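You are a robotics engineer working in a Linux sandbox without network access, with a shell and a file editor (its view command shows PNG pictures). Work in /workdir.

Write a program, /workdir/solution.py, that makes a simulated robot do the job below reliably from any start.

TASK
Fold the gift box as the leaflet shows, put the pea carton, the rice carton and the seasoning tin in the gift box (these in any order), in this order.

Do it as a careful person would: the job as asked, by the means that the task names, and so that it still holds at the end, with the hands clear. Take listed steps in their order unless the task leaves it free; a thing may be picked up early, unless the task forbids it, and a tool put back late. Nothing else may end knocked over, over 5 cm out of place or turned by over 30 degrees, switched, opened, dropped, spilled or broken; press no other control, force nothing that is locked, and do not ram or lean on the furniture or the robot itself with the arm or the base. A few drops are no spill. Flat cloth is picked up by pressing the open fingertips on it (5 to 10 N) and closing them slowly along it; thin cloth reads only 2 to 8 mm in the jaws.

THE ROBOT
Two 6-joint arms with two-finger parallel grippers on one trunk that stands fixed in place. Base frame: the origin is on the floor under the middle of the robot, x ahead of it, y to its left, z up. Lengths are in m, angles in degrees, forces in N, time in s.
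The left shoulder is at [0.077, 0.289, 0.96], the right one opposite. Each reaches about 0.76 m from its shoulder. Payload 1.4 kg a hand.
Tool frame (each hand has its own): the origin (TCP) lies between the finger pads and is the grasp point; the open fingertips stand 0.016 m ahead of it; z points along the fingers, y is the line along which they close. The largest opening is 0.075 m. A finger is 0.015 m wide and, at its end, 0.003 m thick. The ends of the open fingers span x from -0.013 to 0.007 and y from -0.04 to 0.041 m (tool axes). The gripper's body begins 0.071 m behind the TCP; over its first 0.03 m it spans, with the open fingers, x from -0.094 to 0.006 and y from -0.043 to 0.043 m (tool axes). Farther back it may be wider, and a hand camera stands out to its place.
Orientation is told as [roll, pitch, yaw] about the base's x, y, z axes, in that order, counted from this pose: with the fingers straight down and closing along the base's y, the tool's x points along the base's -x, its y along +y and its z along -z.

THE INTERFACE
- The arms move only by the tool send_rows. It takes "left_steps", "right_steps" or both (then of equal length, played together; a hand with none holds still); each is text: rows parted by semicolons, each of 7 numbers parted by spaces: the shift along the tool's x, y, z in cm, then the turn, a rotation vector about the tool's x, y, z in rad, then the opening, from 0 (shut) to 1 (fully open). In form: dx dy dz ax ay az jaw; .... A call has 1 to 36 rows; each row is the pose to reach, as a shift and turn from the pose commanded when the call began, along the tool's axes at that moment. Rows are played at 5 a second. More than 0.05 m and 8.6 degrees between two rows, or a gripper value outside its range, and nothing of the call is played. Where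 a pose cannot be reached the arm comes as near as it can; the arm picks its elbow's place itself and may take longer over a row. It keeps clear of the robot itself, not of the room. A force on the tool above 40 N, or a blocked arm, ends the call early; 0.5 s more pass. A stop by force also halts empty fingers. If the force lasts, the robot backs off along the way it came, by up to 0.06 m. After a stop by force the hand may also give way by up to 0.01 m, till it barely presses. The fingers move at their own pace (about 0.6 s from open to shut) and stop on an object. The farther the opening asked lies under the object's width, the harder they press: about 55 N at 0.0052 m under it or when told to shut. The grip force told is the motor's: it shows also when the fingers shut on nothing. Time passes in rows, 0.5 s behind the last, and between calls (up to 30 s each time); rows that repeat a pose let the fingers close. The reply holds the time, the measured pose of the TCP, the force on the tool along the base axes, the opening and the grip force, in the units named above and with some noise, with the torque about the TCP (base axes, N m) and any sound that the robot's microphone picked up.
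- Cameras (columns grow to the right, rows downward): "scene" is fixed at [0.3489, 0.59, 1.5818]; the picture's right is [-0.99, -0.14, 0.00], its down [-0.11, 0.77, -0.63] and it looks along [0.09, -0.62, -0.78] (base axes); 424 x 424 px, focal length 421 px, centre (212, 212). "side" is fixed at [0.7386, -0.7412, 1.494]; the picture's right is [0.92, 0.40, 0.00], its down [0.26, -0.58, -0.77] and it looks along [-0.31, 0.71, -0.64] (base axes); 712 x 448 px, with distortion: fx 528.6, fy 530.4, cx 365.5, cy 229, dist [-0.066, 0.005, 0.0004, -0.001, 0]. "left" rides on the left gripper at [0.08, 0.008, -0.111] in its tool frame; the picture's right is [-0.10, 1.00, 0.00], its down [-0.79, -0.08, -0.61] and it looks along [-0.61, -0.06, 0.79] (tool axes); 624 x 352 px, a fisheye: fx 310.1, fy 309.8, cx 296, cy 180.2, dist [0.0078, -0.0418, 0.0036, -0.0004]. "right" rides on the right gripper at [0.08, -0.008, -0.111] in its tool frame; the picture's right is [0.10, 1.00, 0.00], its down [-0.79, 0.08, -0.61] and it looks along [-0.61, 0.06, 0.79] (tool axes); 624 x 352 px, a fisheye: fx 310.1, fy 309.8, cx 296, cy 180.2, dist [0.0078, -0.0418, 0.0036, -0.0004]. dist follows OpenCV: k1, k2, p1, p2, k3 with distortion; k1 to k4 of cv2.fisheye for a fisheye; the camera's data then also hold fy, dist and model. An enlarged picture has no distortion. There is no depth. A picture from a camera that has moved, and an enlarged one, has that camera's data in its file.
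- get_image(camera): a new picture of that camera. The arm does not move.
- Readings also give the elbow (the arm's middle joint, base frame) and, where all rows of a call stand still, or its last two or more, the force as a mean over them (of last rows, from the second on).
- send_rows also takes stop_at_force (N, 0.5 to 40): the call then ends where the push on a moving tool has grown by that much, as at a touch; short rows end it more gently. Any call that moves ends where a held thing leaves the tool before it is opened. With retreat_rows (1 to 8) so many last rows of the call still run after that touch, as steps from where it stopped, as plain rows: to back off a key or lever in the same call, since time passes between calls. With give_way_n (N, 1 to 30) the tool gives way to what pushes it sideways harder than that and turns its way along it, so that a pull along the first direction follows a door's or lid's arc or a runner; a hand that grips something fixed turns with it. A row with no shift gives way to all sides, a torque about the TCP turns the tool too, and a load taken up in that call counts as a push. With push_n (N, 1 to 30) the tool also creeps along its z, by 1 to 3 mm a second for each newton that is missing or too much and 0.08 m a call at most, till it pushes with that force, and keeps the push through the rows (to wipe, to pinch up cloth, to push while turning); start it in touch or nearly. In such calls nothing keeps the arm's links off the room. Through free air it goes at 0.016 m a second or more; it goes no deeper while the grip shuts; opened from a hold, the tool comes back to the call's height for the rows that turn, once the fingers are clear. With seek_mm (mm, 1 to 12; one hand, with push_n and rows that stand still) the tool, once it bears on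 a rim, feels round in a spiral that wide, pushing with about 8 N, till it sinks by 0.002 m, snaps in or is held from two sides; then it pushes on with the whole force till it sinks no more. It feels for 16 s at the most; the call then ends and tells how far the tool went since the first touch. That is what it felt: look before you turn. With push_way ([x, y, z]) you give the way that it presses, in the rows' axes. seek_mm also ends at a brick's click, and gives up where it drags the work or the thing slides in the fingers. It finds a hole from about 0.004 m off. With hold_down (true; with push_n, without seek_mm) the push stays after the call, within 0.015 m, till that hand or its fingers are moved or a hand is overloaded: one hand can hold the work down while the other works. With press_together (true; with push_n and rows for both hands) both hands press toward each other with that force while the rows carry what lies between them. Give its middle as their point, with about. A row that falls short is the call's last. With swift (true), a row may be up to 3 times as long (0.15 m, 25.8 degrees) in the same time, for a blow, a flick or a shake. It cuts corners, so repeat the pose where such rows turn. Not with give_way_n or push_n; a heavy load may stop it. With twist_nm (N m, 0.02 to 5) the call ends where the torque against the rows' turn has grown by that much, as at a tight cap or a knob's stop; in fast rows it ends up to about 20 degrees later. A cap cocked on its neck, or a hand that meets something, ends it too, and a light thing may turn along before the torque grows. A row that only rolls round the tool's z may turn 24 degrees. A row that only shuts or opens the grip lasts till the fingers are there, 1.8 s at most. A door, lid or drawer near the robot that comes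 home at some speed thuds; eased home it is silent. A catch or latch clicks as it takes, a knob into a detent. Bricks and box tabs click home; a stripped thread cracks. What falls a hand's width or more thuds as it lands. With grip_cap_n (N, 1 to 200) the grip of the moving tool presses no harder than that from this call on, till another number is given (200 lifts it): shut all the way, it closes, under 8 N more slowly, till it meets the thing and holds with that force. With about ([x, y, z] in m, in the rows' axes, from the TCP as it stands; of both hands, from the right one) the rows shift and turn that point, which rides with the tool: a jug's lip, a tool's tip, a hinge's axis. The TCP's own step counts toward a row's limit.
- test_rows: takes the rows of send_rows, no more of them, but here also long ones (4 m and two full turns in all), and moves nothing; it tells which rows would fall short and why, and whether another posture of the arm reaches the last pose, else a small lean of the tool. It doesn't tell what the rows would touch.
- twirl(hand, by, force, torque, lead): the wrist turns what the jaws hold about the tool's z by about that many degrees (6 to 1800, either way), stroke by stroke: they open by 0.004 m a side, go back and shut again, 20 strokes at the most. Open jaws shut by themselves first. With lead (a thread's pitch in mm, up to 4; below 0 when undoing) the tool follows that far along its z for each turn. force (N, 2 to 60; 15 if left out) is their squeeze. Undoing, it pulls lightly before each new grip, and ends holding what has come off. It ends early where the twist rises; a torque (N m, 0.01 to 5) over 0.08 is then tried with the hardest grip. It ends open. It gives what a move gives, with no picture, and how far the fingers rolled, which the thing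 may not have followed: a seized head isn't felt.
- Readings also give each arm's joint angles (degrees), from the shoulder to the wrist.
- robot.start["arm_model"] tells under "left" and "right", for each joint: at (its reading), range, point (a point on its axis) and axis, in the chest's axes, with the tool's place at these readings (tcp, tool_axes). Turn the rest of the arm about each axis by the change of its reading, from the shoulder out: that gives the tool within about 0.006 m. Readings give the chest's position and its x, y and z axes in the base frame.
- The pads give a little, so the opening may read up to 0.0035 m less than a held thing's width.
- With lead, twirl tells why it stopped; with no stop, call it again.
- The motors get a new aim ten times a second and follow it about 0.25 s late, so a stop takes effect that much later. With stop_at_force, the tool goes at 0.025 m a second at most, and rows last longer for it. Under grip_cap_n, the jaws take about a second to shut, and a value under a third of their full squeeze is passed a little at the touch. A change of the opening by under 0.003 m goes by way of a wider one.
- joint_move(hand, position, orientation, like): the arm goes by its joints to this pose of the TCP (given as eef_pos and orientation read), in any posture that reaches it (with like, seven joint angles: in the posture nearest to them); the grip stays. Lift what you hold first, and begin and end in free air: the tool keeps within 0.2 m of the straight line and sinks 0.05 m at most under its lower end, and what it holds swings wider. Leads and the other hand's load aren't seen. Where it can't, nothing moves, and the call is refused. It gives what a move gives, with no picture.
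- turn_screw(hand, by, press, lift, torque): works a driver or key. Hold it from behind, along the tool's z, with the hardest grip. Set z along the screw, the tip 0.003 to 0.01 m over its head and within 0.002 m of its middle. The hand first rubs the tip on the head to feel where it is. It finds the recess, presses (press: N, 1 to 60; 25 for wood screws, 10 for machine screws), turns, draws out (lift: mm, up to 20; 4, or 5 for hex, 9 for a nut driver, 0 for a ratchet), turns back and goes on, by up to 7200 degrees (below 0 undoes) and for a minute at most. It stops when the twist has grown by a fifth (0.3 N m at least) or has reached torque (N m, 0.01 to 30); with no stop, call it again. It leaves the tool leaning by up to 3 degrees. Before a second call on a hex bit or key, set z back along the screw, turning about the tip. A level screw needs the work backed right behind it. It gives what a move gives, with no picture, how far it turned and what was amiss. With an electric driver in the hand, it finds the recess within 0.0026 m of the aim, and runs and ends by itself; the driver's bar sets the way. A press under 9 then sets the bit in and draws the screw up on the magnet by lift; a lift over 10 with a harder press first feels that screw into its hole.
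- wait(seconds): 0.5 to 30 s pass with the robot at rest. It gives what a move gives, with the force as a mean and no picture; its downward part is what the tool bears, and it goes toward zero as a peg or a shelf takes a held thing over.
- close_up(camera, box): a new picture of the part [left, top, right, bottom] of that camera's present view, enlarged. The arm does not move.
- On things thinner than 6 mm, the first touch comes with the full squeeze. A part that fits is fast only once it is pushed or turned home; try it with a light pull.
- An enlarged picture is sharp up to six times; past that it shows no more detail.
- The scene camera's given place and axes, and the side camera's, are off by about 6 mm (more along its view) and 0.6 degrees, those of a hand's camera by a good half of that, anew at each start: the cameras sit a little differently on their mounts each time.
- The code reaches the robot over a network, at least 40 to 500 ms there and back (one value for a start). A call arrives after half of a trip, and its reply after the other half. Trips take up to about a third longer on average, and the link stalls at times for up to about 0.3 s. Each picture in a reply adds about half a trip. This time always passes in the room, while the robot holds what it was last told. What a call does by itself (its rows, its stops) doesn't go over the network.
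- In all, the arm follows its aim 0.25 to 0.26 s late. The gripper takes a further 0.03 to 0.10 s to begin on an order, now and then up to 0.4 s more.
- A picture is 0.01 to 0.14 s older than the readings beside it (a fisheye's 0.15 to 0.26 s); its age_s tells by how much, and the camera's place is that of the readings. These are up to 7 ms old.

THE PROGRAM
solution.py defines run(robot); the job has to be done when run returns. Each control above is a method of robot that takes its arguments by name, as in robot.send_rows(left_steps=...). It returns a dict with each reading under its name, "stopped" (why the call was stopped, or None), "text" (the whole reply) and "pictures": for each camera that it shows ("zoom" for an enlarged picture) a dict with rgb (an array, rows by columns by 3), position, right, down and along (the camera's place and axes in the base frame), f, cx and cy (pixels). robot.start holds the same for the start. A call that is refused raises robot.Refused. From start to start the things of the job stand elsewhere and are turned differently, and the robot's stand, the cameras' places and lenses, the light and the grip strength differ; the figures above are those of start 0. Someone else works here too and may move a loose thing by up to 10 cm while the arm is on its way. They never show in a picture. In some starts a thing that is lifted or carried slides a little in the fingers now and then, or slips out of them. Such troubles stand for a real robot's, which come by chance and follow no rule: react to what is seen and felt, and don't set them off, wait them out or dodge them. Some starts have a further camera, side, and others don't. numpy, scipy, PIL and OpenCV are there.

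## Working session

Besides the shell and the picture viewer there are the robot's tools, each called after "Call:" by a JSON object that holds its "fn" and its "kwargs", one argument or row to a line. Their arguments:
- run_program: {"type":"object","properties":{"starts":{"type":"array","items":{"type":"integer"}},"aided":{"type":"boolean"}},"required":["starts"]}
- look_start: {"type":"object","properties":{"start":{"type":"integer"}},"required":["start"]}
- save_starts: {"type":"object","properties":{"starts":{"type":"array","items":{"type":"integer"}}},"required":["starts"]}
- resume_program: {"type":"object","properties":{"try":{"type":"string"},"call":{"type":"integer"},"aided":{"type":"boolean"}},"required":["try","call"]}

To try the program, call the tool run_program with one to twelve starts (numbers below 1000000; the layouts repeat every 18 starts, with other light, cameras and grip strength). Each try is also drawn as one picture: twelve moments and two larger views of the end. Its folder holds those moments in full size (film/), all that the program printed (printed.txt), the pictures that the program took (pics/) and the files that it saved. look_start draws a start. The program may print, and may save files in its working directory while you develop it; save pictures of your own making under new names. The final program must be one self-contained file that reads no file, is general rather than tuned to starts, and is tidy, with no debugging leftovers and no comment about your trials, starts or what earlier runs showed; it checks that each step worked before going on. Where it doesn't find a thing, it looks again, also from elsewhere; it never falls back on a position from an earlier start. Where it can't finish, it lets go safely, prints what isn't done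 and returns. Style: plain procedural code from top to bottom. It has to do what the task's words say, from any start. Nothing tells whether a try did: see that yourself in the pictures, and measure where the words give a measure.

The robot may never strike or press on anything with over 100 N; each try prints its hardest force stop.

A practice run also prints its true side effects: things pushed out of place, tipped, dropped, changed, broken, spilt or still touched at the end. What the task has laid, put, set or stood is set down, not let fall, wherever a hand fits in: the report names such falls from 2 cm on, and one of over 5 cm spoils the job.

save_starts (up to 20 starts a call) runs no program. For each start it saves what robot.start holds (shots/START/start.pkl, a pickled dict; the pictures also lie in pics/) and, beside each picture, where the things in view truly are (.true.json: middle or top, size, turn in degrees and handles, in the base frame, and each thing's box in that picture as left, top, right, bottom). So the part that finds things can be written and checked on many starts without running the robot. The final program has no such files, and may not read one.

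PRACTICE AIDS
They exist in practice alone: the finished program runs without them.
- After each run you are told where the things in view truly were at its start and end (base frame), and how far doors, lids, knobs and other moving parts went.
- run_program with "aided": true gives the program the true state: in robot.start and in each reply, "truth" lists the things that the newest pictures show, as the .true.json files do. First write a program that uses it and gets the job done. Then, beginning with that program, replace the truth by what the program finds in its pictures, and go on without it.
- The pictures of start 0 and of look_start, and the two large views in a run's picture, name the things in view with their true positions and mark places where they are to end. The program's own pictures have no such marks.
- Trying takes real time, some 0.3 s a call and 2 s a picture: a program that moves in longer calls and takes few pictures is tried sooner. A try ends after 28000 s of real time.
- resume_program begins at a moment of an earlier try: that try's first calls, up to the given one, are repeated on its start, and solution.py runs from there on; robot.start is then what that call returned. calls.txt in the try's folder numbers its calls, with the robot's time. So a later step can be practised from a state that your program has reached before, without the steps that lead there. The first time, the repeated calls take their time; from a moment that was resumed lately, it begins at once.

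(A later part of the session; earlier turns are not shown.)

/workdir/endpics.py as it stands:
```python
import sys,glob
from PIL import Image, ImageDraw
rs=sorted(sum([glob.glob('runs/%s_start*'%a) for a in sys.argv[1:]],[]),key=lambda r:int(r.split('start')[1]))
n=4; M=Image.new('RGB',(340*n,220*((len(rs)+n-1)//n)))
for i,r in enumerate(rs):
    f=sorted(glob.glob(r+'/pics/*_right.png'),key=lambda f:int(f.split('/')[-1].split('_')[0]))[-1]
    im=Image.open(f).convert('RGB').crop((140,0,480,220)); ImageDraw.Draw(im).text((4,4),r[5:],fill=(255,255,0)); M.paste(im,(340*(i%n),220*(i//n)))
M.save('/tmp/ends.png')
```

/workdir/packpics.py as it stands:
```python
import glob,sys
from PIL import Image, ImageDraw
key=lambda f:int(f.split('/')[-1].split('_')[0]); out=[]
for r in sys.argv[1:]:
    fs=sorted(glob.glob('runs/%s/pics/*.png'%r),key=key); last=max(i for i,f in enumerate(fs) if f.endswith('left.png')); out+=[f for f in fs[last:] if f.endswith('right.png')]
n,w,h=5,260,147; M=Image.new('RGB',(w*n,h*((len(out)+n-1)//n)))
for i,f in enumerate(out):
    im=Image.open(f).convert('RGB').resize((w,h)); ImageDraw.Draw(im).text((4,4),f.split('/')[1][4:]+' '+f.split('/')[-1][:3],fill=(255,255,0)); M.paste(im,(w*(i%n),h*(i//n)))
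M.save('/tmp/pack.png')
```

View /tmp/pack.png

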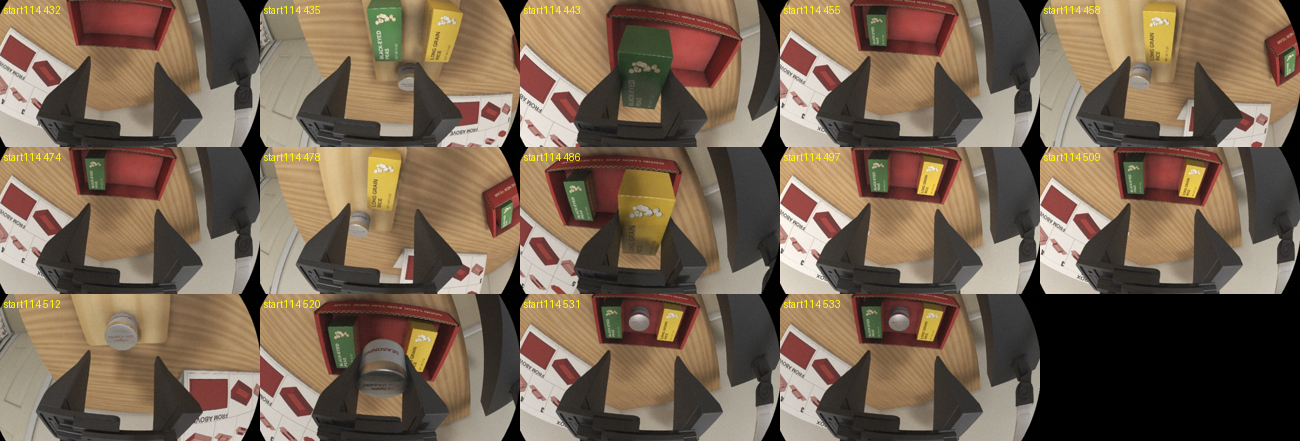

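Call:
{"fn": "run_program", "kwargs": {
  "starts": [135,136,137,139,140,141,143,144],
  "aided": false
}}

```text
start 135: the program ran to its end; ended at 669 s after 449 calls; force stops 0; side effects: none; picture: runs/081_start135/film.png
truly, at the start (base frame, m): gift box middle [0.386, 0.311, 0.741], turned 68.0 degrees; pea carton middle [0.518, -0.198, 0.772], turned 111.0 degrees; gift box inside top [0.382, 0.313, 0.743], turned 68.0 degrees; rice carton middle [0.596, -0.167, 0.772], turned 111.0 degrees; seasoning tin middle [0.599, -0.291, 0.772], turned 21.0 degrees; gift box left outer wall middle [0.333, 0.182, 0.741], turned to 0.0 degrees (shut 90.0, open 0.0); gift box left wall top middle [0.321, 0.154, 0.741], turned to 0.0 degrees (shut 90.0, open 0.0); gift box left inner wall middle [0.31, 0.127, 0.741], turned to 0.0 degrees (shut 90.0, open 0.0); gift box left front ear middle [0.42, 0.145, 0.741], turned to 0.0 degrees (shut 90.0, open 0.0); gift box left back ear middle [0.245, 0.217, 0.741], turned to 0.0 degrees (shut 90.0, open 0.0); gift box front wall middle [0.474, 0.275, 0.741], turned to 0.0 degrees (shut 90.0, open 0.0); gift box back wall middle [0.298, 0.348, 0.741], turned to 0.0 degrees (shut 90.0, open 0.0); gift box right outer wall middle [0.44, 0.441, 0.741], turned to 0.0 degrees (shut 90.0, open 0.0); gift box right front ear middle [0.527, 0.405, 0.741], turned to 0.0 degrees (shut 90.0, open 0.0); gift box right back ear middle [0.353, 0.477, 0.741], turned to 0.0 degrees (shut 90.0, open 0.0); leaflet middle [0.692, 0.163, 0.873], turned -89.0 degrees
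truly, at the end (base frame, m): gift box middle [0.346, 0.078, 0.741], turned -33.0 degrees; pea carton middle [0.398, 0.037, 0.765], turned -124.0 degrees; gift box inside top [0.348, 0.082, 0.743], turned -33.0 degrees; rice carton middle [0.289, 0.121, 0.765], turned -124.0 degrees; seasoning tin middle [0.341, 0.076, 0.765], turned 72.0 degrees; gift box left back ear middle [0.275, 0.171, 0.767], turned to 89.6 degrees (shut 90.0, open 0.0); maple board middle [0.575, -0.227, 0.745], turned 21.0 degrees; gift box left wall top middle [0.254, 0.139, 0.795], turned to 86.6 degrees (shut 90.0, open 0.0); gift box back wall middle [0.384, 0.136, 0.768], turned to 89.6 degrees (shut 90.0, open 0.0); gift box left outer wall middle [0.251, 0.141, 0.768], turned to 89.5 degrees (shut 90.0, open 0.0); gift box left inner wall middle [0.257, 0.137, 0.769], turned to 92.6 degrees (shut 90.0, open 0.0); gift box right front ear middle [0.417, -0.014, 0.767], turned to 89.6 degrees (shut 90.0, open 0.0); gift box front wall middle [0.308, 0.021, 0.768], turned to 90.1 degrees (shut 90.0, open 0.0); gift box right wall top middle [0.438, 0.017, 0.795], turned to 86.4 degrees (shut 90.0, open 0.0); gift box left front ear middle [0.233, 0.107, 0.767], turned to 89.6 degrees (shut 90.0, open 0.0); gift box right outer wall middle [0.441, 0.016, 0.768], turned to 89.5 degrees (shut 90.0, open 0.0)
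truly, parts that move: gift box left outer wall turns from 90 (shut) to 0 (open) degrees: 0 at the start, 0 to 90.6 on the way, 89.5 at the end; gift box left wall top turns from 90 (shut) to 0 (open) degrees: 0 at the start, 0 to 99.7 on the way, 86.6 at the end; gift box left inner wall turns from 90 (shut) to 0 (open) degrees: 0 at the start, 0 to 110.7 on the way, 92.6 at the end; gift box left front ear turns from 90 (shut) to 0 (open) degrees: 0 at the start, -54.3 to 147.3 on the way, 89.6 at the end; gift box left back ear turns from 90 (shut) to 0 (open) degrees: 0 at the start, -6.4 to 150.5 on the way, 89.6 at the end; gift box front wall turns from 90 (shut) to 0 (open) degrees: 0 at the start, -0.2 to 155.2 on the way, 90.1 at the end; gift box back wall turns from 90 (shut) to 0 (open) degrees: 0 at the start, 0 to 139.1 on the way, 89.6 at the end; gift box right outer wall turns from 90 (shut) to 0 (open) degrees: 0 at the start, 0 to 90.7 on the way, 89.5 at the end

start 136: the program ran to its end; ended at 796 s after 444 calls; force stops 0; side effects: none; picture: runs/081_start136/film.png
truly, at the start (base frame, m): gift box middle [0.432, 0.185, 0.741], turned -105.0 degrees; pea carton middle [0.536, -0.172, 0.772], turned -31.0 degrees; gift box inside top [0.436, 0.184, 0.743], turned -105.0 degrees; rice carton middle [0.492, -0.244, 0.772], turned -31.0 degrees; seasoning tin middle [0.415, -0.148, 0.772], turned -121.0 degrees; gift box right inner wall middle [0.38, -0.007, 0.741], turned to 0.0 degrees (shut 90.0, open 0.0); gift box right wall top middle [0.388, 0.021, 0.741], turned to 0.0 degrees (shut 90.0, open 0.0); maple board middle [0.473, -0.183, 0.745], turned -121.0 degrees; gift box front wall middle [0.34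, 0.21, 0.741], turned to 0.0 degrees (shut 90.0, open 0.0); gift box right outer wall middle [0.396, 0.05, 0.741], turned to 0.0 degrees (shut 90.0, open 0.0); gift box right front ear middle [0.304, 0.074, 0.741], turned to 0.0 degrees (shut 90.0, open 0.0); gift box right back ear middle [0.487, 0.025, 0.741], turned to 0.0 degrees (shut 90.0, open 0.0); gift box left front ear middle [0.377, 0.346, 0.741], turned to 0.0 degrees (shut 90.0, open 0.0); gift box back wall middle [0.524, 0.16, 0.741], turned to 0.0 degrees (shut 90.0, open 0.0); gift box left outer wall middle [0.468, 0.321, 0.741], turned to 0.0 degrees (shut 90.0, open 0.0); gift box left wall top middle [0.476, 0.349, 0.741], turned to 0.0 degrees (shut 90.0, open 0.0)
truly, at the end (base frame, m): gift box middle [0.413, 0.087, 0.741], turned 149.0 degrees; pea carton middle [0.473, 0.038, 0.765], turned 58.0 degrees; gift box inside top [0.411, 0.083, 0.743], turned 149.0 degrees; rice carton middle [0.358, 0.11, 0.765], turned 59.0 degrees; seasoning tin middle [0.413, 0.075, 0.765], turned -70.0 degrees; maple board middle [0.473, -0.183, 0.745], turned -121.0 degrees; gift box right front ear middle [0.338, 0.176, 0.767], turned to 89.6 degrees (shut 90.0, open 0.0); gift box right wall top middle [0.318, 0.143, 0.795], turned to 88.5 degrees (shut 90.0, open 0.0); gift box right outer wall middle [0.315, 0.145, 0.768], turned to 89.5 degrees (shut 90.0, open 0.0); gift box right inner wall middle [0.322, 0.141, 0.769], turned to 90.7 degrees (shut 90.0, open 0.0); gift box front wall middle [0.448, 0.146, 0.768], turned to 90.3 degrees (shut 90.0, open 0.0); gift box right back ear middle [0.299, 0.11, 0.767], turned to 89.6 degrees (shut 90.0, open 0.0); gift box back wall middle [0.377, 0.027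, 0.768], turned to 90.1 degrees (shut 90.0, open 0.0); gift box left back ear middle [0.488, -0.003, 0.767], turned to 89.6 degrees (shut 90.0, open 0.0); gift box left wall top middle [0.507, 0.03, 0.795], turned to 87.5 degrees (shut 90.0, open 0.0); gift box left inner wall middle [0.504, 0.032, 0.769], turned to 91.7 degrees (shut 90.0, open 0.0)
truly, parts that move: gift box right inner wall turns from 90 (shut) to 0 (open) degrees: 0 at the start, 0 to 110.9 on the way, 90.7 at the end; gift box right wall top turns from 90 (shut) to 0 (open) degrees: 0 at the start, 0 to 99.1 on the way, 88.5 at the end; gift box front wall turns from 90 (shut) to 0 (open) degrees: 0 at the start, 0 to 141.1 on the way, 90.3 at the end; gift box right outer wall turns from 90 (shut) to 0 (open) degrees: 0 at the start, -1.9 to 90.6 on the way, 89.5 at the end; gift box right front ear turns from 90 (shut) to 0 (open) degrees: 0 at the start, -9.9 to 144.5 on the way, 89.6 at the end; gift box right back ear turns from 90 (shut) to 0 (open) degrees: 0 at the start, -48.4 to 144.7 on the way, 89.6 at the end; gift box left front ear turns from 90 (shut) to 0 (open) degrees: 0 at the start, -9.9 to 149.8 on the way, 89.6 at the end; gift box back wall turns from 90 (shut) to 0 (open) degrees: 0 at the start, 0 to 153.5 on the way, 90.1 at the end

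start 137: the program ran to its end; ended at 840 s after 448 calls; force stops 0; side effects: none; picture: runs/081_start137/film.png
truly, at the start (base frame, m): gift box middle [0.455, 0.202, 0.741], turned -99.0 degrees; pea carton middle [0.445, -0.312, 0.772], turned 178.0 degrees; gift box inside top [0.459, 0.201, 0.743], turned -99.0 degrees; rice carton middle [0.448, -0.228, 0.772], turned 178.0 degrees; seasoning tin middle [0.562, -0.274, 0.772], turned 88.0 degrees; gift box right front ear middle [0.34, 0.077, 0.741], turned to 0.0 degrees (shut 90.0, open 0.0); gift box front wall middle [0.36, 0.216, 0.741], turned to 0.0 degrees (shut 90.0, open 0.0); gift box right outer wall middle [0.433, 0.063, 0.741], turned to 0.0 degrees (shut 90.0, open 0.0); gift box right wall top middle [0.429, 0.034, 0.741], turned to 0.0 degrees (shut 90.0, open 0.0); gift box right inner wall middle [0.424, 0.005, 0.741], turned to 0.0 degrees (shut 90.0, open 0.0); maple board middle [0.494, -0.272, 0.745], turned 88.0 degrees; gift box right back ear middle [0.527, 0.048, 0.741], turned to 0.0 degrees (shut 90.0, open 0.0); gift box left front ear middle [0.383, 0.355, 0.741], turned to 0.0 degrees (shut 90.0, open 0.0); gift box back wall middle [0.549, 0.187, 0.741], turned to 0.0 degrees (shut 90.0, open 0.0); gift box left outer wall middle [0.476, 0.34, 0.741], turned to 0.0 degrees (shut 90.0, open 0.0); gift box left wall top middle [0.48, 0.37, 0.741], turned to 0.0 degrees (shut 90.0, open 0.0)
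truly, at the end (base frame, m): gift box middle [0.346, 0.085, 0.741], turned 145.0 degrees; pea carton middle [0.404, 0.041, 0.765], turned -122.0 degrees; gift box inside top [0.343, 0.081, 0.743], turned 145.0 degrees; rice carton middle [0.299, 0.122, 0.765], turned -127.0 degrees; seasoning tin middle [0.345, 0.076, 0.765], turned 137.0 degrees; maple board middle [0.494, -0.272, 0.745], turned 88.0 degrees; gift box right front ear middle [0.278, 0.179, 0.766], turned to 89.6 degrees (shut 90.0, open 0.0); gift box right wall top middle [0.256, 0.148, 0.795], turned to 85.6 degrees (shut 90.0, open 0.0); gift box right outer wall middle [0.253, 0.15, 0.768], turned to 89.5 degrees (shut 90.0, open 0.0); gift box right inner wall middle [0.259, 0.146, 0.769], turned to 93.6 degrees (shut 90.0, open 0.0); gift box front wall middle [0.385, 0.14, 0.768], turned to 91.2 degrees (shut 90.0, open 0.0); gift box left back ear middle [0.413, -0.011, 0.767], turned to 89.6 degrees (shut 90.0, open 0.0); gift box left wall top middle [0.436, 0.021, 0.795], turned to 86.8 degrees (shut 90.0, open 0.0); gift box back wall middle [0.305, 0.028, 0.768], turned to 89.2 degrees (shut 90.0, open 0.0); gift box right back ear middle [0.234, 0.117, 0.767], turned to 89.6 degrees (shut 90.0, open 0.0); gift box left outer wall middle [0.438, 0.019, 0.768], turned to 89.5 degrees (shut 90.0, open 0.0)
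truly, parts that move: gift box right front ear turns from 90 (shut) to 0 (open) degrees: 0 at the start, -2.6 to 155.5 on the way, 89.6 at the end; gift box front wall turns from 90 (shut) to 0 (open) degrees: 0 at the start, 0 to 136.5 on the way, 91.2 at the end; gift box right outer wall turns from 90 (shut) to 0 (open) degrees: 0 at the start, -1.9 to 90.5 on the way, 89.5 at the end; gift box right wall top turns from 90 (shut) to 0 (open) degrees: 0 at the start, -0.1 to 99.6 on the way, 85.6 at the end; gift box right inner wall turns from 90 (shut) to 0 (open) degrees: 0 at the start, 0 to 99.2 on the way, 93.6 at the end; gift box right back ear turns from 90 (shut) to 0 (open) degrees: 0 at the start, -70 to 147.2 on the way, 89.6 at the end; gift box left front ear turns from 90 (shut) to 0 (open) degrees: 0 at the start, -2.6 to 149.3 on the way, 89.6 at the end; gift box back wall turns from 90 (shut) to 0 (open) degrees: 0 at the start, 0 to 160.1 on the way, 89.2 at the end

start 139: the program ran to its end; ended at 735 s after 460 calls; force stops 1, the hardest at 40 N; side effects: none; picture: runs/081_start139/film.png
truly, at the start (base frame, m): gift box middle [0.354, 0.178, 0.741], turned -82.0 degrees; pea carton middle [0.576, -0.327, 0.772], turned -66.0 degrees; gift box inside top [0.358, 0.178, 0.743], turned -82.0 degrees; rice carton middle [0.5, -0.362, 0.772], turned -66.0 degrees; seasoning tin middle [0.49, -0.239, 0.772], turned -156.0 degrees; gift box right front ear middle [0.28, 0.025, 0.741], turned to 0.0 degrees (shut 90.0, open 0.0); gift box front wall middle [0.26, 0.165, 0.741], turned to 0.0 degrees (shut 90.0, open 0.0); gift box right outer wall middle [0.374, 0.039, 0.741], turned to 0.0 degrees (shut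 90.0, open 0.0); gift box right wall top middle [0.378, 0.009, 0.741], turned to 0.0 degrees (shut 90.0, open 0.0); gift box right inner wall middle [0.382, -0.02, 0.741], turned to 0.0 degrees (shut 90.0, open 0.0); gift box right back ear middle [0.467, 0.051, 0.741], turned to 0.0 degrees (shut 90.0, open 0.0); gift box back wall middle [0.449, 0.191, 0.741], turned to 0.0 degrees (shut 90.0, open 0.0); gift box left front ear middle [0.242, 0.304, 0.741], turned to 0.0 degrees (shut 90.0, open 0.0); gift box left outer wall middle [0.335, 0.316, 0.741], turned to 0.0 degrees (shut 90.0, open 0.0); gift box left wall top middle [0.331, 0.346, 0.741], turned to 0.0 degrees (shut 90.0, open 0.0); gift box left back ear middle [0.429, 0.33, 0.741], turned to 0.0 degrees (shut 90.0, open 0.0)
truly, at the end (base frame, m): gift box middle [0.348, 0.079, 0.741], turned -36.0 degrees; pea carton middle [0.402, 0.038, 0.765], turned 54.0 degrees; gift box inside top [0.35, 0.082, 0.743], turned -36.0 degrees; rice carton middle [0.297, 0.124, 0.765], turned 55.0 degrees; seasoning tin middle [0.35, 0.079, 0.765], turned -89.0 degrees; maple board middle [0.518, -0.301, 0.745], turned -156.0 degrees; gift box left back ear middle [0.281, 0.175, 0.768], turned to 89.6 degrees (shut 90.0, open 0.0); gift box left wall top middle [0.258, 0.143, 0.795], turned to 87.8 degrees (shut 90.0, open 0.0); gift box left outer wall middle [0.255, 0.145, 0.768], turned to 89.5 degrees (shut 90.0, open 0.0); gift box left inner wall middle [0.261, 0.141, 0.769], turned to 91.4 degrees (shut 90.0, open 0.0); gift box back wall middle [0.388, 0.136, 0.768], turned to 88.1 degrees (shut 90.0, open 0.0); gift box right front ear middle [0.415, -0.016, 0.767], turned to 89.6 degrees (shut 90.0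, open 0.0); gift box right wall top middle [0.438, 0.015, 0.795], turned to 88.3 degrees (shut 90.0, open 0.0); gift box front wall middle [0.308, 0.023, 0.768], turned to 90.3 degrees (shut 90.0, open 0.0); gift box left front ear middle [0.236, 0.112, 0.767], turned to 89.6 degrees (shut 90.0, open 0.0); gift box right outer wall middle [0.44, 0.013, 0.768], turned to 89.5 degrees (shut 90.0, open 0.0)
truly, parts that move: gift box right front ear turns from 90 (shut) to 0 (open) degrees: 0 at the start, -48.6 to 149.8 on the way, 89.6 at the end; gift box front wall turns from 90 (shut) to 0 (open) degrees: 0 at the start, 0 to 153.5 on the way, 90.3 at the end; gift box right outer wall turns from 90 (shut) to 0 (open) degrees: 0 at the start, -0.4 to 90.5 on the way, 89.5 at the end; gift box right wall top turns from 90 (shut) to 0 (open) degrees: 0 at the start, 0 to 99.1 on the way, 88.3 at the end; gift box right inner wall turns from 90 (shut) to 0 (open) degrees: 0 at the start, 0 to 110.4 on the way, 91 at the end; gift box right back ear turns from 90 (shut) to 0 (open) degrees: 0 at the start, -7 to 147.8 on the way, 89.6 at the end; gift box back wall turns from 90 (shut) to 0 (open) degrees: 0 at the start, -0.1 to 139.7 on the way, 88.1 at the end; gift box left front ear turns from 90 (shut) to 0 (open) degrees: 0 at the start, -48.6 to 147.9 on the way, 89.6 at the end

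start 140: the program ran to its end; ended at 725 s after 446 calls; force stops 0; side effects: none; picture: runs/081_start140/film.png
truly, at the start (base frame, m): gift box middle [0.41, 0.142, 0.741], turned -94.0 degrees; pea carton middle [0.53, -0.313, 0.772], turned -153.0 degrees; gift box inside top [0.414, 0.142, 0.743], turned -94.0 degrees; rice carton middle [0.492, -0.238, 0.772], turned -153.0 degrees; seasoning tin middle [0.615, -0.223, 0.772], turned 117.0 degrees; gift box front wall middle [0.314, 0.149, 0.741], turned to 0.0 degrees (shut 90.0, open 0.0); gift box right front ear middle [0.306, 0.008, 0.741], turned to 0.0 degrees (shut 90.0, open 0.0); gift box right outer wall middle [0.401, 0.003, 0.741], turned to 0.0 degrees (shut 90.0, open 0.0); gift box left front ear middle [0.325, 0.289, 0.741], turned to 0.0 degrees (shut 90.0, open 0.0); gift box right wall top middle [0.399, -0.027, 0.741], turned to 0.0 degrees (shut 90.0, open 0.0); gift box left outer wall middle [0.419, 0.282, 0.741], turned to 0.0 degrees (shut 90.0, open 0.0); gift box back wall middle [0.505, 0.136, 0.741], turned to 0.0 degrees (shut 90.0, open 0.0); gift box right inner wall middle [0.397, -0.056, 0.741], turned to 0.0 degrees (shut 90.0, open 0.0); gift box left wall top middle [0.421, 0.312, 0.741], turned to 0.0 degrees (shut 90.0, open 0.0); gift box right back ear middle [0.495, -0.004, 0.741], turned to 0.0 degrees (shut 90.0, open 0.0); gift box left inner wall middle [0.423, 0.341, 0.741], turned to 0.0 degrees (shut 90.0, open 0.0)
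truly, at the end (base frame, m): gift box middle [0.352, 0.072, 0.741], turned 145.0 degrees; pea carton middle [0.411, 0.034, 0.765], turned -123.0 degrees; gift box inside top [0.35, 0.069, 0.743], turned 145.0 degrees; rice carton middle [0.303, 0.116, 0.765], turned -129.0 degrees; seasoning tin middle [0.353, 0.074, 0.765], turned 150.0 degrees; maple board middle [0.554, -0.254, 0.745], turned 117.0 degrees; gift box right front ear middle [0.284, 0.166, 0.766], turned to 89.6 degrees (shut 90.0, open 0.0); gift box right wall top middle [0.262, 0.135, 0.795], turned to 86.5 degrees (shut 90.0, open 0.0); gift box left back ear middle [0.42, -0.023, 0.768], turned to 89.6 degrees (shut 90.0, open 0.0); gift box right outer wall middle [0.259, 0.137, 0.768], turned to 89.5 degrees (shut 90.0, open 0.0); gift box right inner wall middle [0.265, 0.133, 0.769], turned to 92.7 degrees (shut 90.0, open 0.0); gift box front wall middle [0.391, 0.128, 0.768], turned to 91.4 degrees (shut 90.0, open 0.0); gift box back wall middle [0.312, 0.015, 0.768], turned to 88.2 degrees (shut 90.0, open 0.0); gift box left wall top middle [0.443, 0.009, 0.795], turned to 89.4 degrees (shut 90.0, open 0.0); gift box left outer wall middle [0.446, 0.007, 0.768], turned to 89.5 degrees (shut 90.0, open 0.0); gift box left inner wall middle [0.44, 0.011, 0.769], turned to 89.8 degrees (shut 90.0, open 0.0)
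truly, parts that move: gift box front wall turns from 90 (shut) to 0 (open) degrees: 0 at the start, 0 to 136.6 on the way, 91.4 at the end; gift box right front ear turns from 90 (shut) to 0 (open) degrees: 0 at the start, -2.8 to 154.4 on the way, 89.6 at the end; gift box right outer wall turns from 90 (shut) to 0 (open) degrees: 0 at the start, -0.3 to 90.7 on the way, 89.5 at the end; gift box left front ear turns from 90 (shut) to 0 (open) degrees: 0 at the start, -2.8 to 158.4 on the way, 89.6 at the end; gift box right wall top turns from 90 (shut) to 0 (open) degrees: 0 at the start, 0 to 99.3 on the way, 86.5 at the end; gift box left outer wall turns from 90 (shut) to 0 (open) degrees: 0 at the start, 0 to 90.6 on the way, 89.5 at the end; gift box back wall turns from 90 (shut) to 0 (open) degrees: 0 at the start, -0.1 to 159.6 on the way, 88.2 at the end; gift box right inner wall turns from 90 (shut) to 0 (open) degrees: 0 at the start, 0 to 110.9 on the way, 92.7 at the end

start 141: the program ran to its end; ended at 727 s after 476 calls; force stops 0; side effects: none; picture: runs/081_start141/film.png
truly, at the start (base frame, m): gift box middle [0.433, 0.376, 0.741], turned -113.0 degrees; pea carton middle [0.482, -0.123, 0.772], turned -132.0 degrees; gift box inside top [0.436, 0.375, 0.743], turned -113.0 degrees; rice carton middle [0.42, -0.067, 0.772], turned -132.0 degrees; seasoning tin middle [0.528, -0.008, 0.772], turned 138.0 degrees; gift box right front ear middle [0.29, 0.285, 0.741], turned to 0.0 degrees (shut 90.0, open 0.0); gift box front wall middle [0.345, 0.415, 0.741], turned to 0.0 degrees (shut 90.0, open 0.0); gift box right outer wall middle [0.377, 0.248, 0.741], turned to 0.0 degrees (shut 90.0, open 0.0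); gift box right wall top middle [0.365, 0.221, 0.741], turned to 0.0 degrees (shut 90.0, open 0.0); gift box right inner wall middle [0.354, 0.194, 0.741], turned to 0.0 degrees (shut 90.0, open 0.0); gift box right back ear middle [0.463, 0.21, 0.741], turned to 0.0 degrees (shut 90.0, open 0.0); gift box back wall middle [0.521, 0.338, 0.741], turned to 0.0 degrees (shut 90.0, open 0.0); gift box left front ear middle [0.402, 0.543, 0.741], turned to 0.0 degrees (shut 90.0, open 0.0); gift box left outer wall middle [0.488, 0.505, 0.741], turned to 0.0 degrees (shut 90.0, open 0.0); gift box left wall top middle [0.5, 0.532, 0.741], turned to 0.0 degrees (shut 90.0, open 0.0); gift box left back ear middle [0.575, 0.468, 0.741], turned to 0.0 degrees (shut 90.0, open 0.0)
truly, at the end (base frame, m): gift box middle [0.348, 0.156, 0.741], turned 148.0 degrees; pea carton middle [0.406, 0.118, 0.765], turned -122.0 degrees; gift box inside top [0.346, 0.152, 0.743], turned 148.0 degrees; rice carton middle [0.296, 0.197, 0.765], turned -126.0 degrees; seasoning tin middle [0.349, 0.146, 0.765], turned 170.0 degrees; gift box right front ear middle [0.275, 0.246, 0.766], turned to 89.6 degrees (shut 90.0, open 0.0); gift box right wall top middle [0.255, 0.214, 0.795], turned to 89.5 degrees (shut 90.0, open 0.0); gift box front wall middle [0.385, 0.214, 0.768], turned to 90.9 degrees (shut 90.0, open 0.0); gift box right outer wall middle [0.252, 0.216, 0.768], turned to 89.5 degrees (shut 90.0, open 0.0); gift box right inner wall middle [0.258, 0.212, 0.768], turned to 89.7 degrees (shut 90.0, open 0.0); gift box right back ear middle [0.234, 0.181, 0.768], turned to 89.6 degrees (shut 90.0, open 0.0); maple board middle [0.483, -0.059, 0.745], turned 138.0 degrees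; gift box left front ear middle [0.462, 0.129, 0.766], turned to 89.6 degrees (shut 90.0, open 0.0); gift box back wall middle [0.311, 0.097, 0.768], turned to 88.5 degrees (shut 90.0, open 0.0); gift box left wall top middle [0.442, 0.097, 0.795], turned to 86.7 degrees (shut 90.0, open 0.0); gift box left inner wall middle [0.439, 0.099, 0.769], turned to 92.5 degrees (shut 90.0, open 0.0)
truly, parts that move: gift box right front ear turns from 90 (shut) to 0 (open) degrees: 0 at the start, -2.9 to 149.5 on the way, 89.6 at the end; gift box front wall turns from 90 (shut) to 0 (open) degrees: 0 at the start, 0 to 136.8 on the way, 90.9 at the end; gift box right outer wall turns from 90 (shut) to 0 (open) degrees: 0 at the start, -0.9 to 90.5 on the way, 89.5 at the end; gift box right wall top turns from 90 (shut) to 0 (open) degrees: 0 at the start, -0.2 to 99.7 on the way, 89.5 at the end; gift box right inner wall turns from 90 (shut) to 0 (open) degrees: 0 at the start, -0.1 to 110.5 on the way, 89.7 at the end; gift box right back ear turns from 90 (shut) to 0 (open) degrees: 0 at the start, -68.2 to 147.6 on the way, 89.6 at the end; gift box back wall turns from 90 (shut) to 0 (open) degrees: 0 at the start, 0 to 159.6 on the way, 88.5 at the end; gift box left front ear turns from 90 (shut) to 0 (open) degrees: 0 at the start, -2.9 to 151.2 on the way, 89.6 at the end

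start 143: the program ran to its end; ended at 683 s after 455 calls; force stops 0; side effects: none; picture: runs/081_start143/film.png
truly, at the start (base frame, m): gift box middle [0.411, 0.215, 0.741], turned -118.0 degrees; pea carton middle [0.328, -0.114, 0.772], turned 72.0 degrees; gift box inside top [0.414, 0.213, 0.743], turned -118.0 degrees; rice carton middle [0.408, -0.14, 0.772], turned 72.0 degrees; seasoning tin middle [0.332, -0.237, 0.772], turned -18.0 degrees; gift box front wall middle [0.326, 0.259, 0.741], turned to 0.0 degrees (shut 90.0, open 0.0); gift box right outer wall middle [0.346, 0.091, 0.741], turned to 0.0 degrees (shut 90.0, open 0.0); gift box right front ear middle [0.262, 0.134, 0.741], turned to 0.0 degrees (shut 90.0, open 0.0); gift box right wall top middle [0.332, 0.064, 0.741], turned to 0.0 degrees (shut 90.0, open 0.0); gift box right inner wall middle [0.318, 0.038, 0.741], turned to 0.0 degrees (shut 90.0, open 0.0); gift box back wall middle [0.496, 0.17, 0.741], turned to 0.0 degrees (shut 90.0, open 0.0); gift box right back ear middle [0.429, 0.046, 0.741], turned to 0.0 degrees (shut 90.0, open 0.0); maple board middle [0.353, -0.172, 0.745], turned -18.0 degrees; gift box left outer wall middle [0.476, 0.339, 0.741], turned to 0.0 degrees (shut 90.0, open 0.0); gift box left front ear middle [0.393, 0.383, 0.741], turned to 0.0 degrees (shut 90.0, open 0.0); gift box left wall top middle [0.49, 0.365, 0.741], turned to 0.0 degrees (shut 90.0, open 0.0)
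truly, at the end (base frame, m): gift box middle [0.34, 0.092, 0.741], turned 150.0 degrees; pea carton middle [0.403, 0.058, 0.765], turned 61.0 degrees; gift box inside top [0.338, 0.089, 0.743], turned 150.0 degrees; rice carton middle [0.289, 0.13, 0.765], turned 60.0 degrees; seasoning tin middle [0.339, 0.084, 0.765], turned 53.0 degrees; maple board middle [0.353, -0.172, 0.745], turned -18.0 degrees; gift box right front ear middle [0.264, 0.181, 0.767], turned to 89.6 degrees (shut 90.0, open 0.0); gift box right wall top middle [0.244, 0.148, 0.795], turned to 88.1 degrees (shut 90.0, open 0.0); gift box front wall middle [0.375, 0.152, 0.768], turned to 89.4 degrees (shut 90.0, open 0.0); gift box right outer wall middle [0.242, 0.149, 0.768], turned to 89.5 degrees (shut 90.0, open 0.0); gift box right inner wall middle [0.248, 0.146, 0.769], turned to 91.1 degrees (shut 90.0, open 0.0); gift box left back ear middle [0.416, 0.004, 0.767], turned to 89.6 degrees (shut 90.0, open 0.0); gift box right back ear middle [0.225, 0.114, 0.767], turned to 89.6 degrees (shut 90.0, open 0.0); gift box back wall middle [0.305, 0.032, 0.768], turned to 89.1 degrees (shut 90.0, open 0.0); gift box left wall top middle [0.435, 0.037, 0.795], turned to 90.2 degrees (shut 90.0, open 0.0); gift box left outer wall middle [0.438, 0.035, 0.768], turned to 89.5 degrees (shut 90.0, open 0.0)
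truly, parts that move: gift box front wall turns from 90 (shut) to 0 (open) degrees: 0 at the start, 0 to 137.1 on the way, 89.4 at the end; gift box right outer wall turns from 90 (shut) to 0 (open) degrees: 0 at the start, -0.1 to 90.6 on the way, 89.5 at the end; gift box right front ear turns from 90 (shut) to 0 (open) degrees: 0 at the start, -3.3 to 144 on the way, 89.6 at the end; gift box right wall top turns from 90 (shut) to 0 (open) degrees: 0 at the start, -0.1 to 99.5 on the way, 88.1 at the end; gift box right inner wall turns from 90 (shut) to 0 (open) degrees: 0 at the start, 0 to 111.3 on the way, 91.1 at the end; gift box back wall turns from 90 (shut) to 0 (open) degrees: 0 at the start, -0.1 to 158.3 on the way, 89.1 at the end; gift box right back ear turns from 90 (shut) to 0 (open) degrees: 0 at the start, -64.2 to 141.1 on the way, 89.6 at the end; gift box left outer wall turns from 90 (shut) to 0 (open) degrees: 0 at the start, 0 to 90.8 on the way, 89.5 at the end

start 144: the program ran to its end; ended at 776 s after 470 calls; force stops 0; side effects: none; picture: runs/081_start144/film.png
truly, at the start (base frame, m): gift box middle [0.394, 0.171, 0.741], turned 131.0 degrees; pea carton middle [0.487, -0.29, 0.772], turned -124.0 degrees; gift box inside top [0.391, 0.169, 0.743], turned 131.0 degrees; rice carton middle [0.418, -0.243, 0.772], turned -124.0 degrees; seasoning tin middle [0.518, -0.17, 0.772], turned 146.0 degrees; gift box back wall middle [0.322, 0.109, 0.741], turned to 0.0 degrees (shut 90.0, open 0.0); gift box right back ear middle [0.231, 0.215, 0.741], turned to 0.0 degrees (shut 90.0, open 0.0); gift box right outer wall middle [0.302, 0.277, 0.741], turned to 0.0 degrees (shut 90.0, open 0.0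); gift box left back ear middle [0.416, 0.003, 0.741], turned to 0.0 degrees (shut 90.0, open 0.0); gift box right wall top middle [0.283, 0.299, 0.741], turned to 0.0 degrees (shut 90.0, open 0.0); gift box left outer wall middle [0.486, 0.066, 0.741], turned to 0.0 degrees (shut 90.0, open 0.0); gift box front wall middle [0.466, 0.234, 0.741], turned to 0.0 degrees (shut 90.0, open 0.0); gift box right inner wall middle [0.263, 0.322, 0.741], turned to 0.0 degrees (shut 90.0, open 0.0); gift box left wall top middle [0.506, 0.044, 0.741], turned to 0.0 degrees (shut 90.0, open 0.0); gift box right front ear middle [0.373, 0.339, 0.741], turned to 0.0 degrees (shut 90.0, open 0.0); gift box left inner wall middle [0.525, 0.021, 0.741], turned to 0.0 degrees (shut 90.0, open 0.0)
truly, at the end (base frame, m): gift box middle [0.359, 0.059, 0.741], turned 143.0 degrees; pea carton middle [0.411, 0.016, 0.765], turned -126.0 degrees; gift box inside top [0.356, 0.056, 0.743], turned 143.0 degrees; rice carton middle [0.298, 0.107, 0.765], turned -129.0 degrees; seasoning tin middle [0.355, 0.062, 0.765], turned -164.0 degrees; maple board middle [0.479, -0.226, 0.745], turned 146.0 degrees; gift box right front ear middle [0.294, 0.156, 0.768], turned to 89.6 degrees (shut 90.0, open 0.0); gift box left back ear middle [0.423, -0.04, 0.769], turned to 89.5 degrees (shut 90.0, open 0.0); gift box right wall top middle [0.271, 0.125, 0.795], turned to 89.0 degrees (shut 90.0, open 0.0); gift box back wall middle [0.316, 0.002, 0.768], turned to 85.6 degrees (shut 90.0, open 0.0); gift box left wall top middle [0.447, -0.008, 0.795], turned to 85.6 degrees (shut 90.0, open 0.0); gift box right outer wall middle [0.268, 0.127, 0.768], turned to 89.4 degrees (shut 90.0,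 open 0.0); gift box right inner wall middle [0.274, 0.123, 0.769], turned to 90.2 degrees (shut 90.0, open 0.0); gift box left outer wall middle [0.449, -0.01, 0.768], turned to 89.5 degrees (shut 90.0, open 0.0); gift box left inner wall middle [0.444, -0.005, 0.769], turned to 93.6 degrees (shut 90.0, open 0.0); gift box front wall middle [0.401, 0.115, 0.768], turned to 87.8 degrees (shut 90.0, open 0.0)
truly, parts that move: gift box back wall turns from 90 (shut) to 0 (open) degrees: 0 at the start, 0 to 155.3 on the way, 85.6 at the end; gift box right back ear turns from 90 (shut) to 0 (open) degrees: 0 at the start, -54.7 to 150.6 on the way, 89.5 at the end; gift box right outer wall turns from 90 (shut) to 0 (open) degrees: 0 at the start, 0 to 90.7 on the way, 89.4 at the end; gift box left back ear turns from 90 (shut) to 0 (open) degrees: 0 at the start, -54.7 to 156.9 on the way, 89.5 at the end; gift box right wall top turns from 90 (shut) to 0 (open) degrees: 0 at the start, -0.2 to 96.1 on the way, 89 at the end; gift box left outer wall turns from 90 (shut) to 0 (open) degrees: 0 at the start, 0 to 90.6 on the way, 89.5 at the end; gift box front wall turns from 90 (shut) to 0 (open) degrees: 0 at the start, 0 to 140.1 on the way, 87.8 at the end; gift box right inner wall turns from 90 (shut) to 0 (open) degrees: 0 at the start, -0.1 to 110.3 on the way, 90.2 at the end
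```

```bash
cd /workdir
python3 endpics.py 081; cat runs/081_start*/printed.txt; python3 - <<'EOF'
import glob
for r in sorted(glob.glob('/workdir/runs/081_start*')):
    fs=sorted(glob.glob(r+'/pics/*.png'),key=lambda f:int(f.split('/')[-1].split('_')[0]))
    last=max(i for i,f in enumerate(fs) if f.endswith('left.png'))
    print(r[-8:], sum(f.endswith('right.png') for f in fs[last:]), end='; ')
EOF
echo; grep -v -E "^[0-9]+ [0-9.]+ s [a-z_]+$" runs/080_start114/calls.txt runs/080_start110/calls.txt runs/081_start139/calls.txt | cut -c1-200 | head -12; sed -n '/^def pick/,/^def /p' solution.py | head -40; awk '$1>=405 && $1<=436 {printf "%s ", $4}' runs/080_start114/calls.txt; echo; md5sum solution.py final_080.py; grep -n -i -E "open\(|pickle|dbg|truth|start [0-9]|trial" solution.py
```

```text
start135 12; start136 12; start137 13; start139 12; start140 12; start141 12; start143 14; start144 12; 
send_rows joint_move wait get_image joint_move wait get_image send_rows send_rows send_rows send_rows send_rows send_rows send_rows send_rows send_rows send_rows joint_move joint_move send_rows joint_move wait get_image joint_move wait get_image send_rows send_rows send_rows send_rows send_rows joint_move 
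5882c6e66a05cca3a9b2d155ae7559c1  solution.py
5882c6e66a05cca3a9b2d155ae7559c1  final_080.py
```

View /tmp/ends.png

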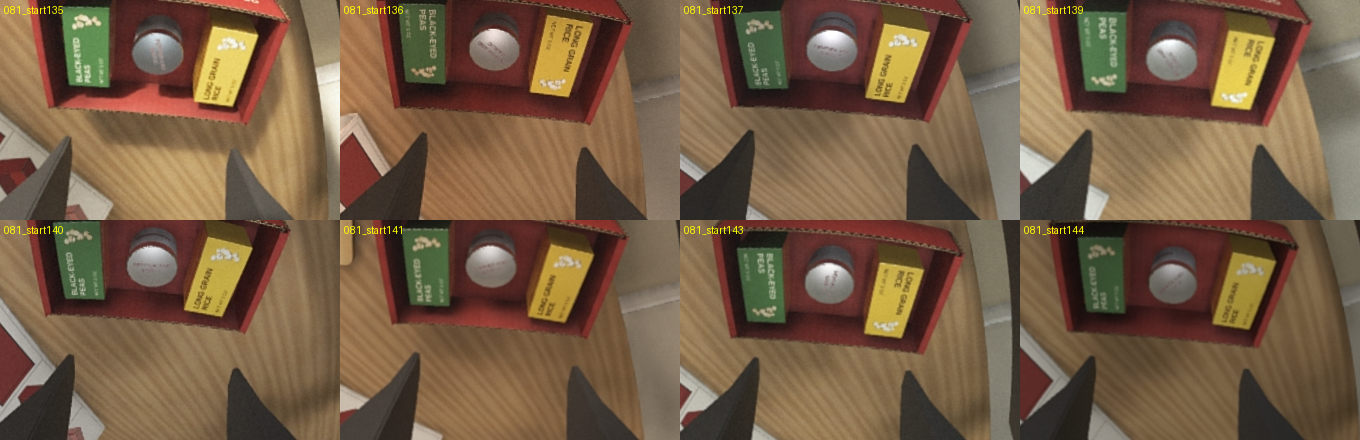

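```bash
cd /workdir && python3 packpics.py 081_start137 081_start143
```

```text
(no output)
```

View /tmp/pack.png

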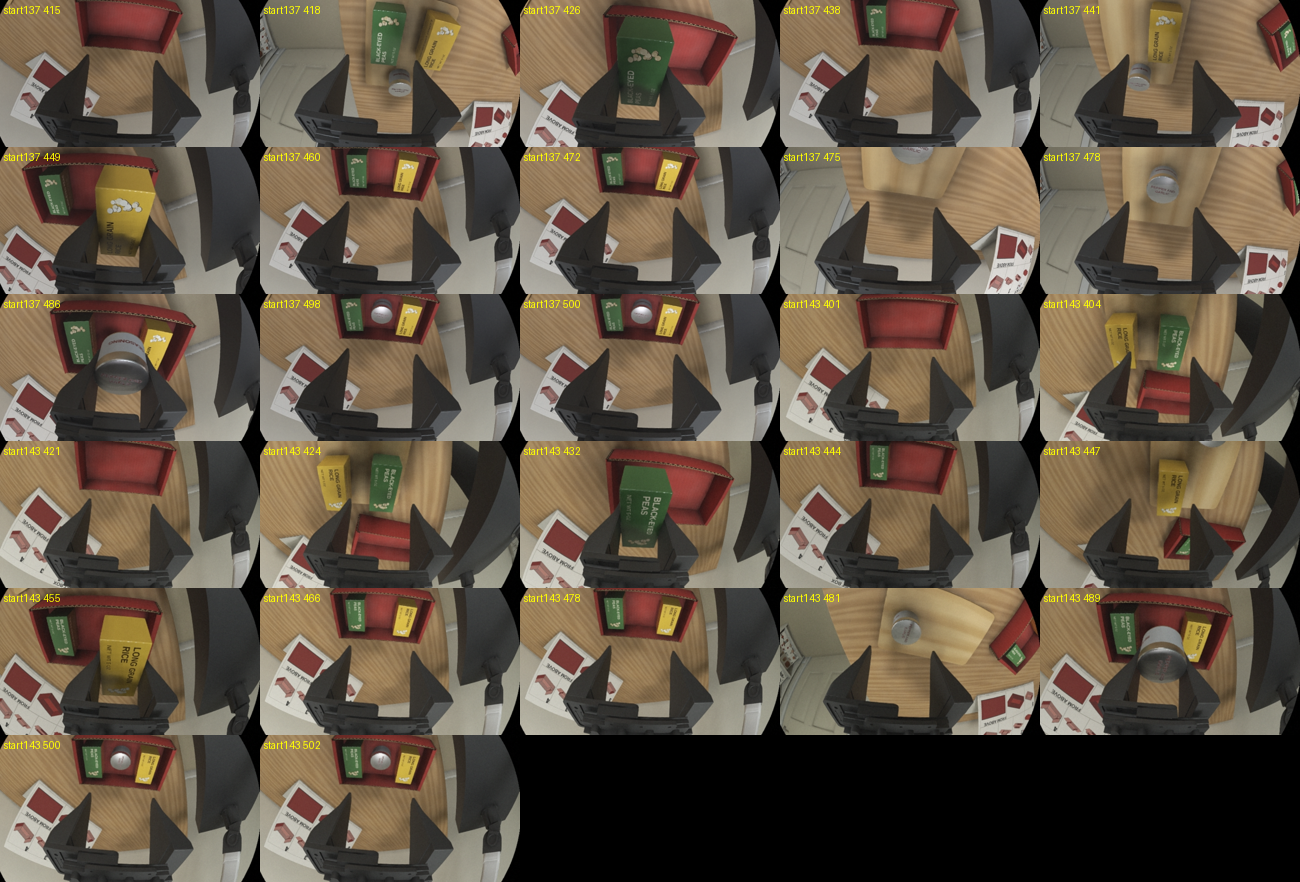

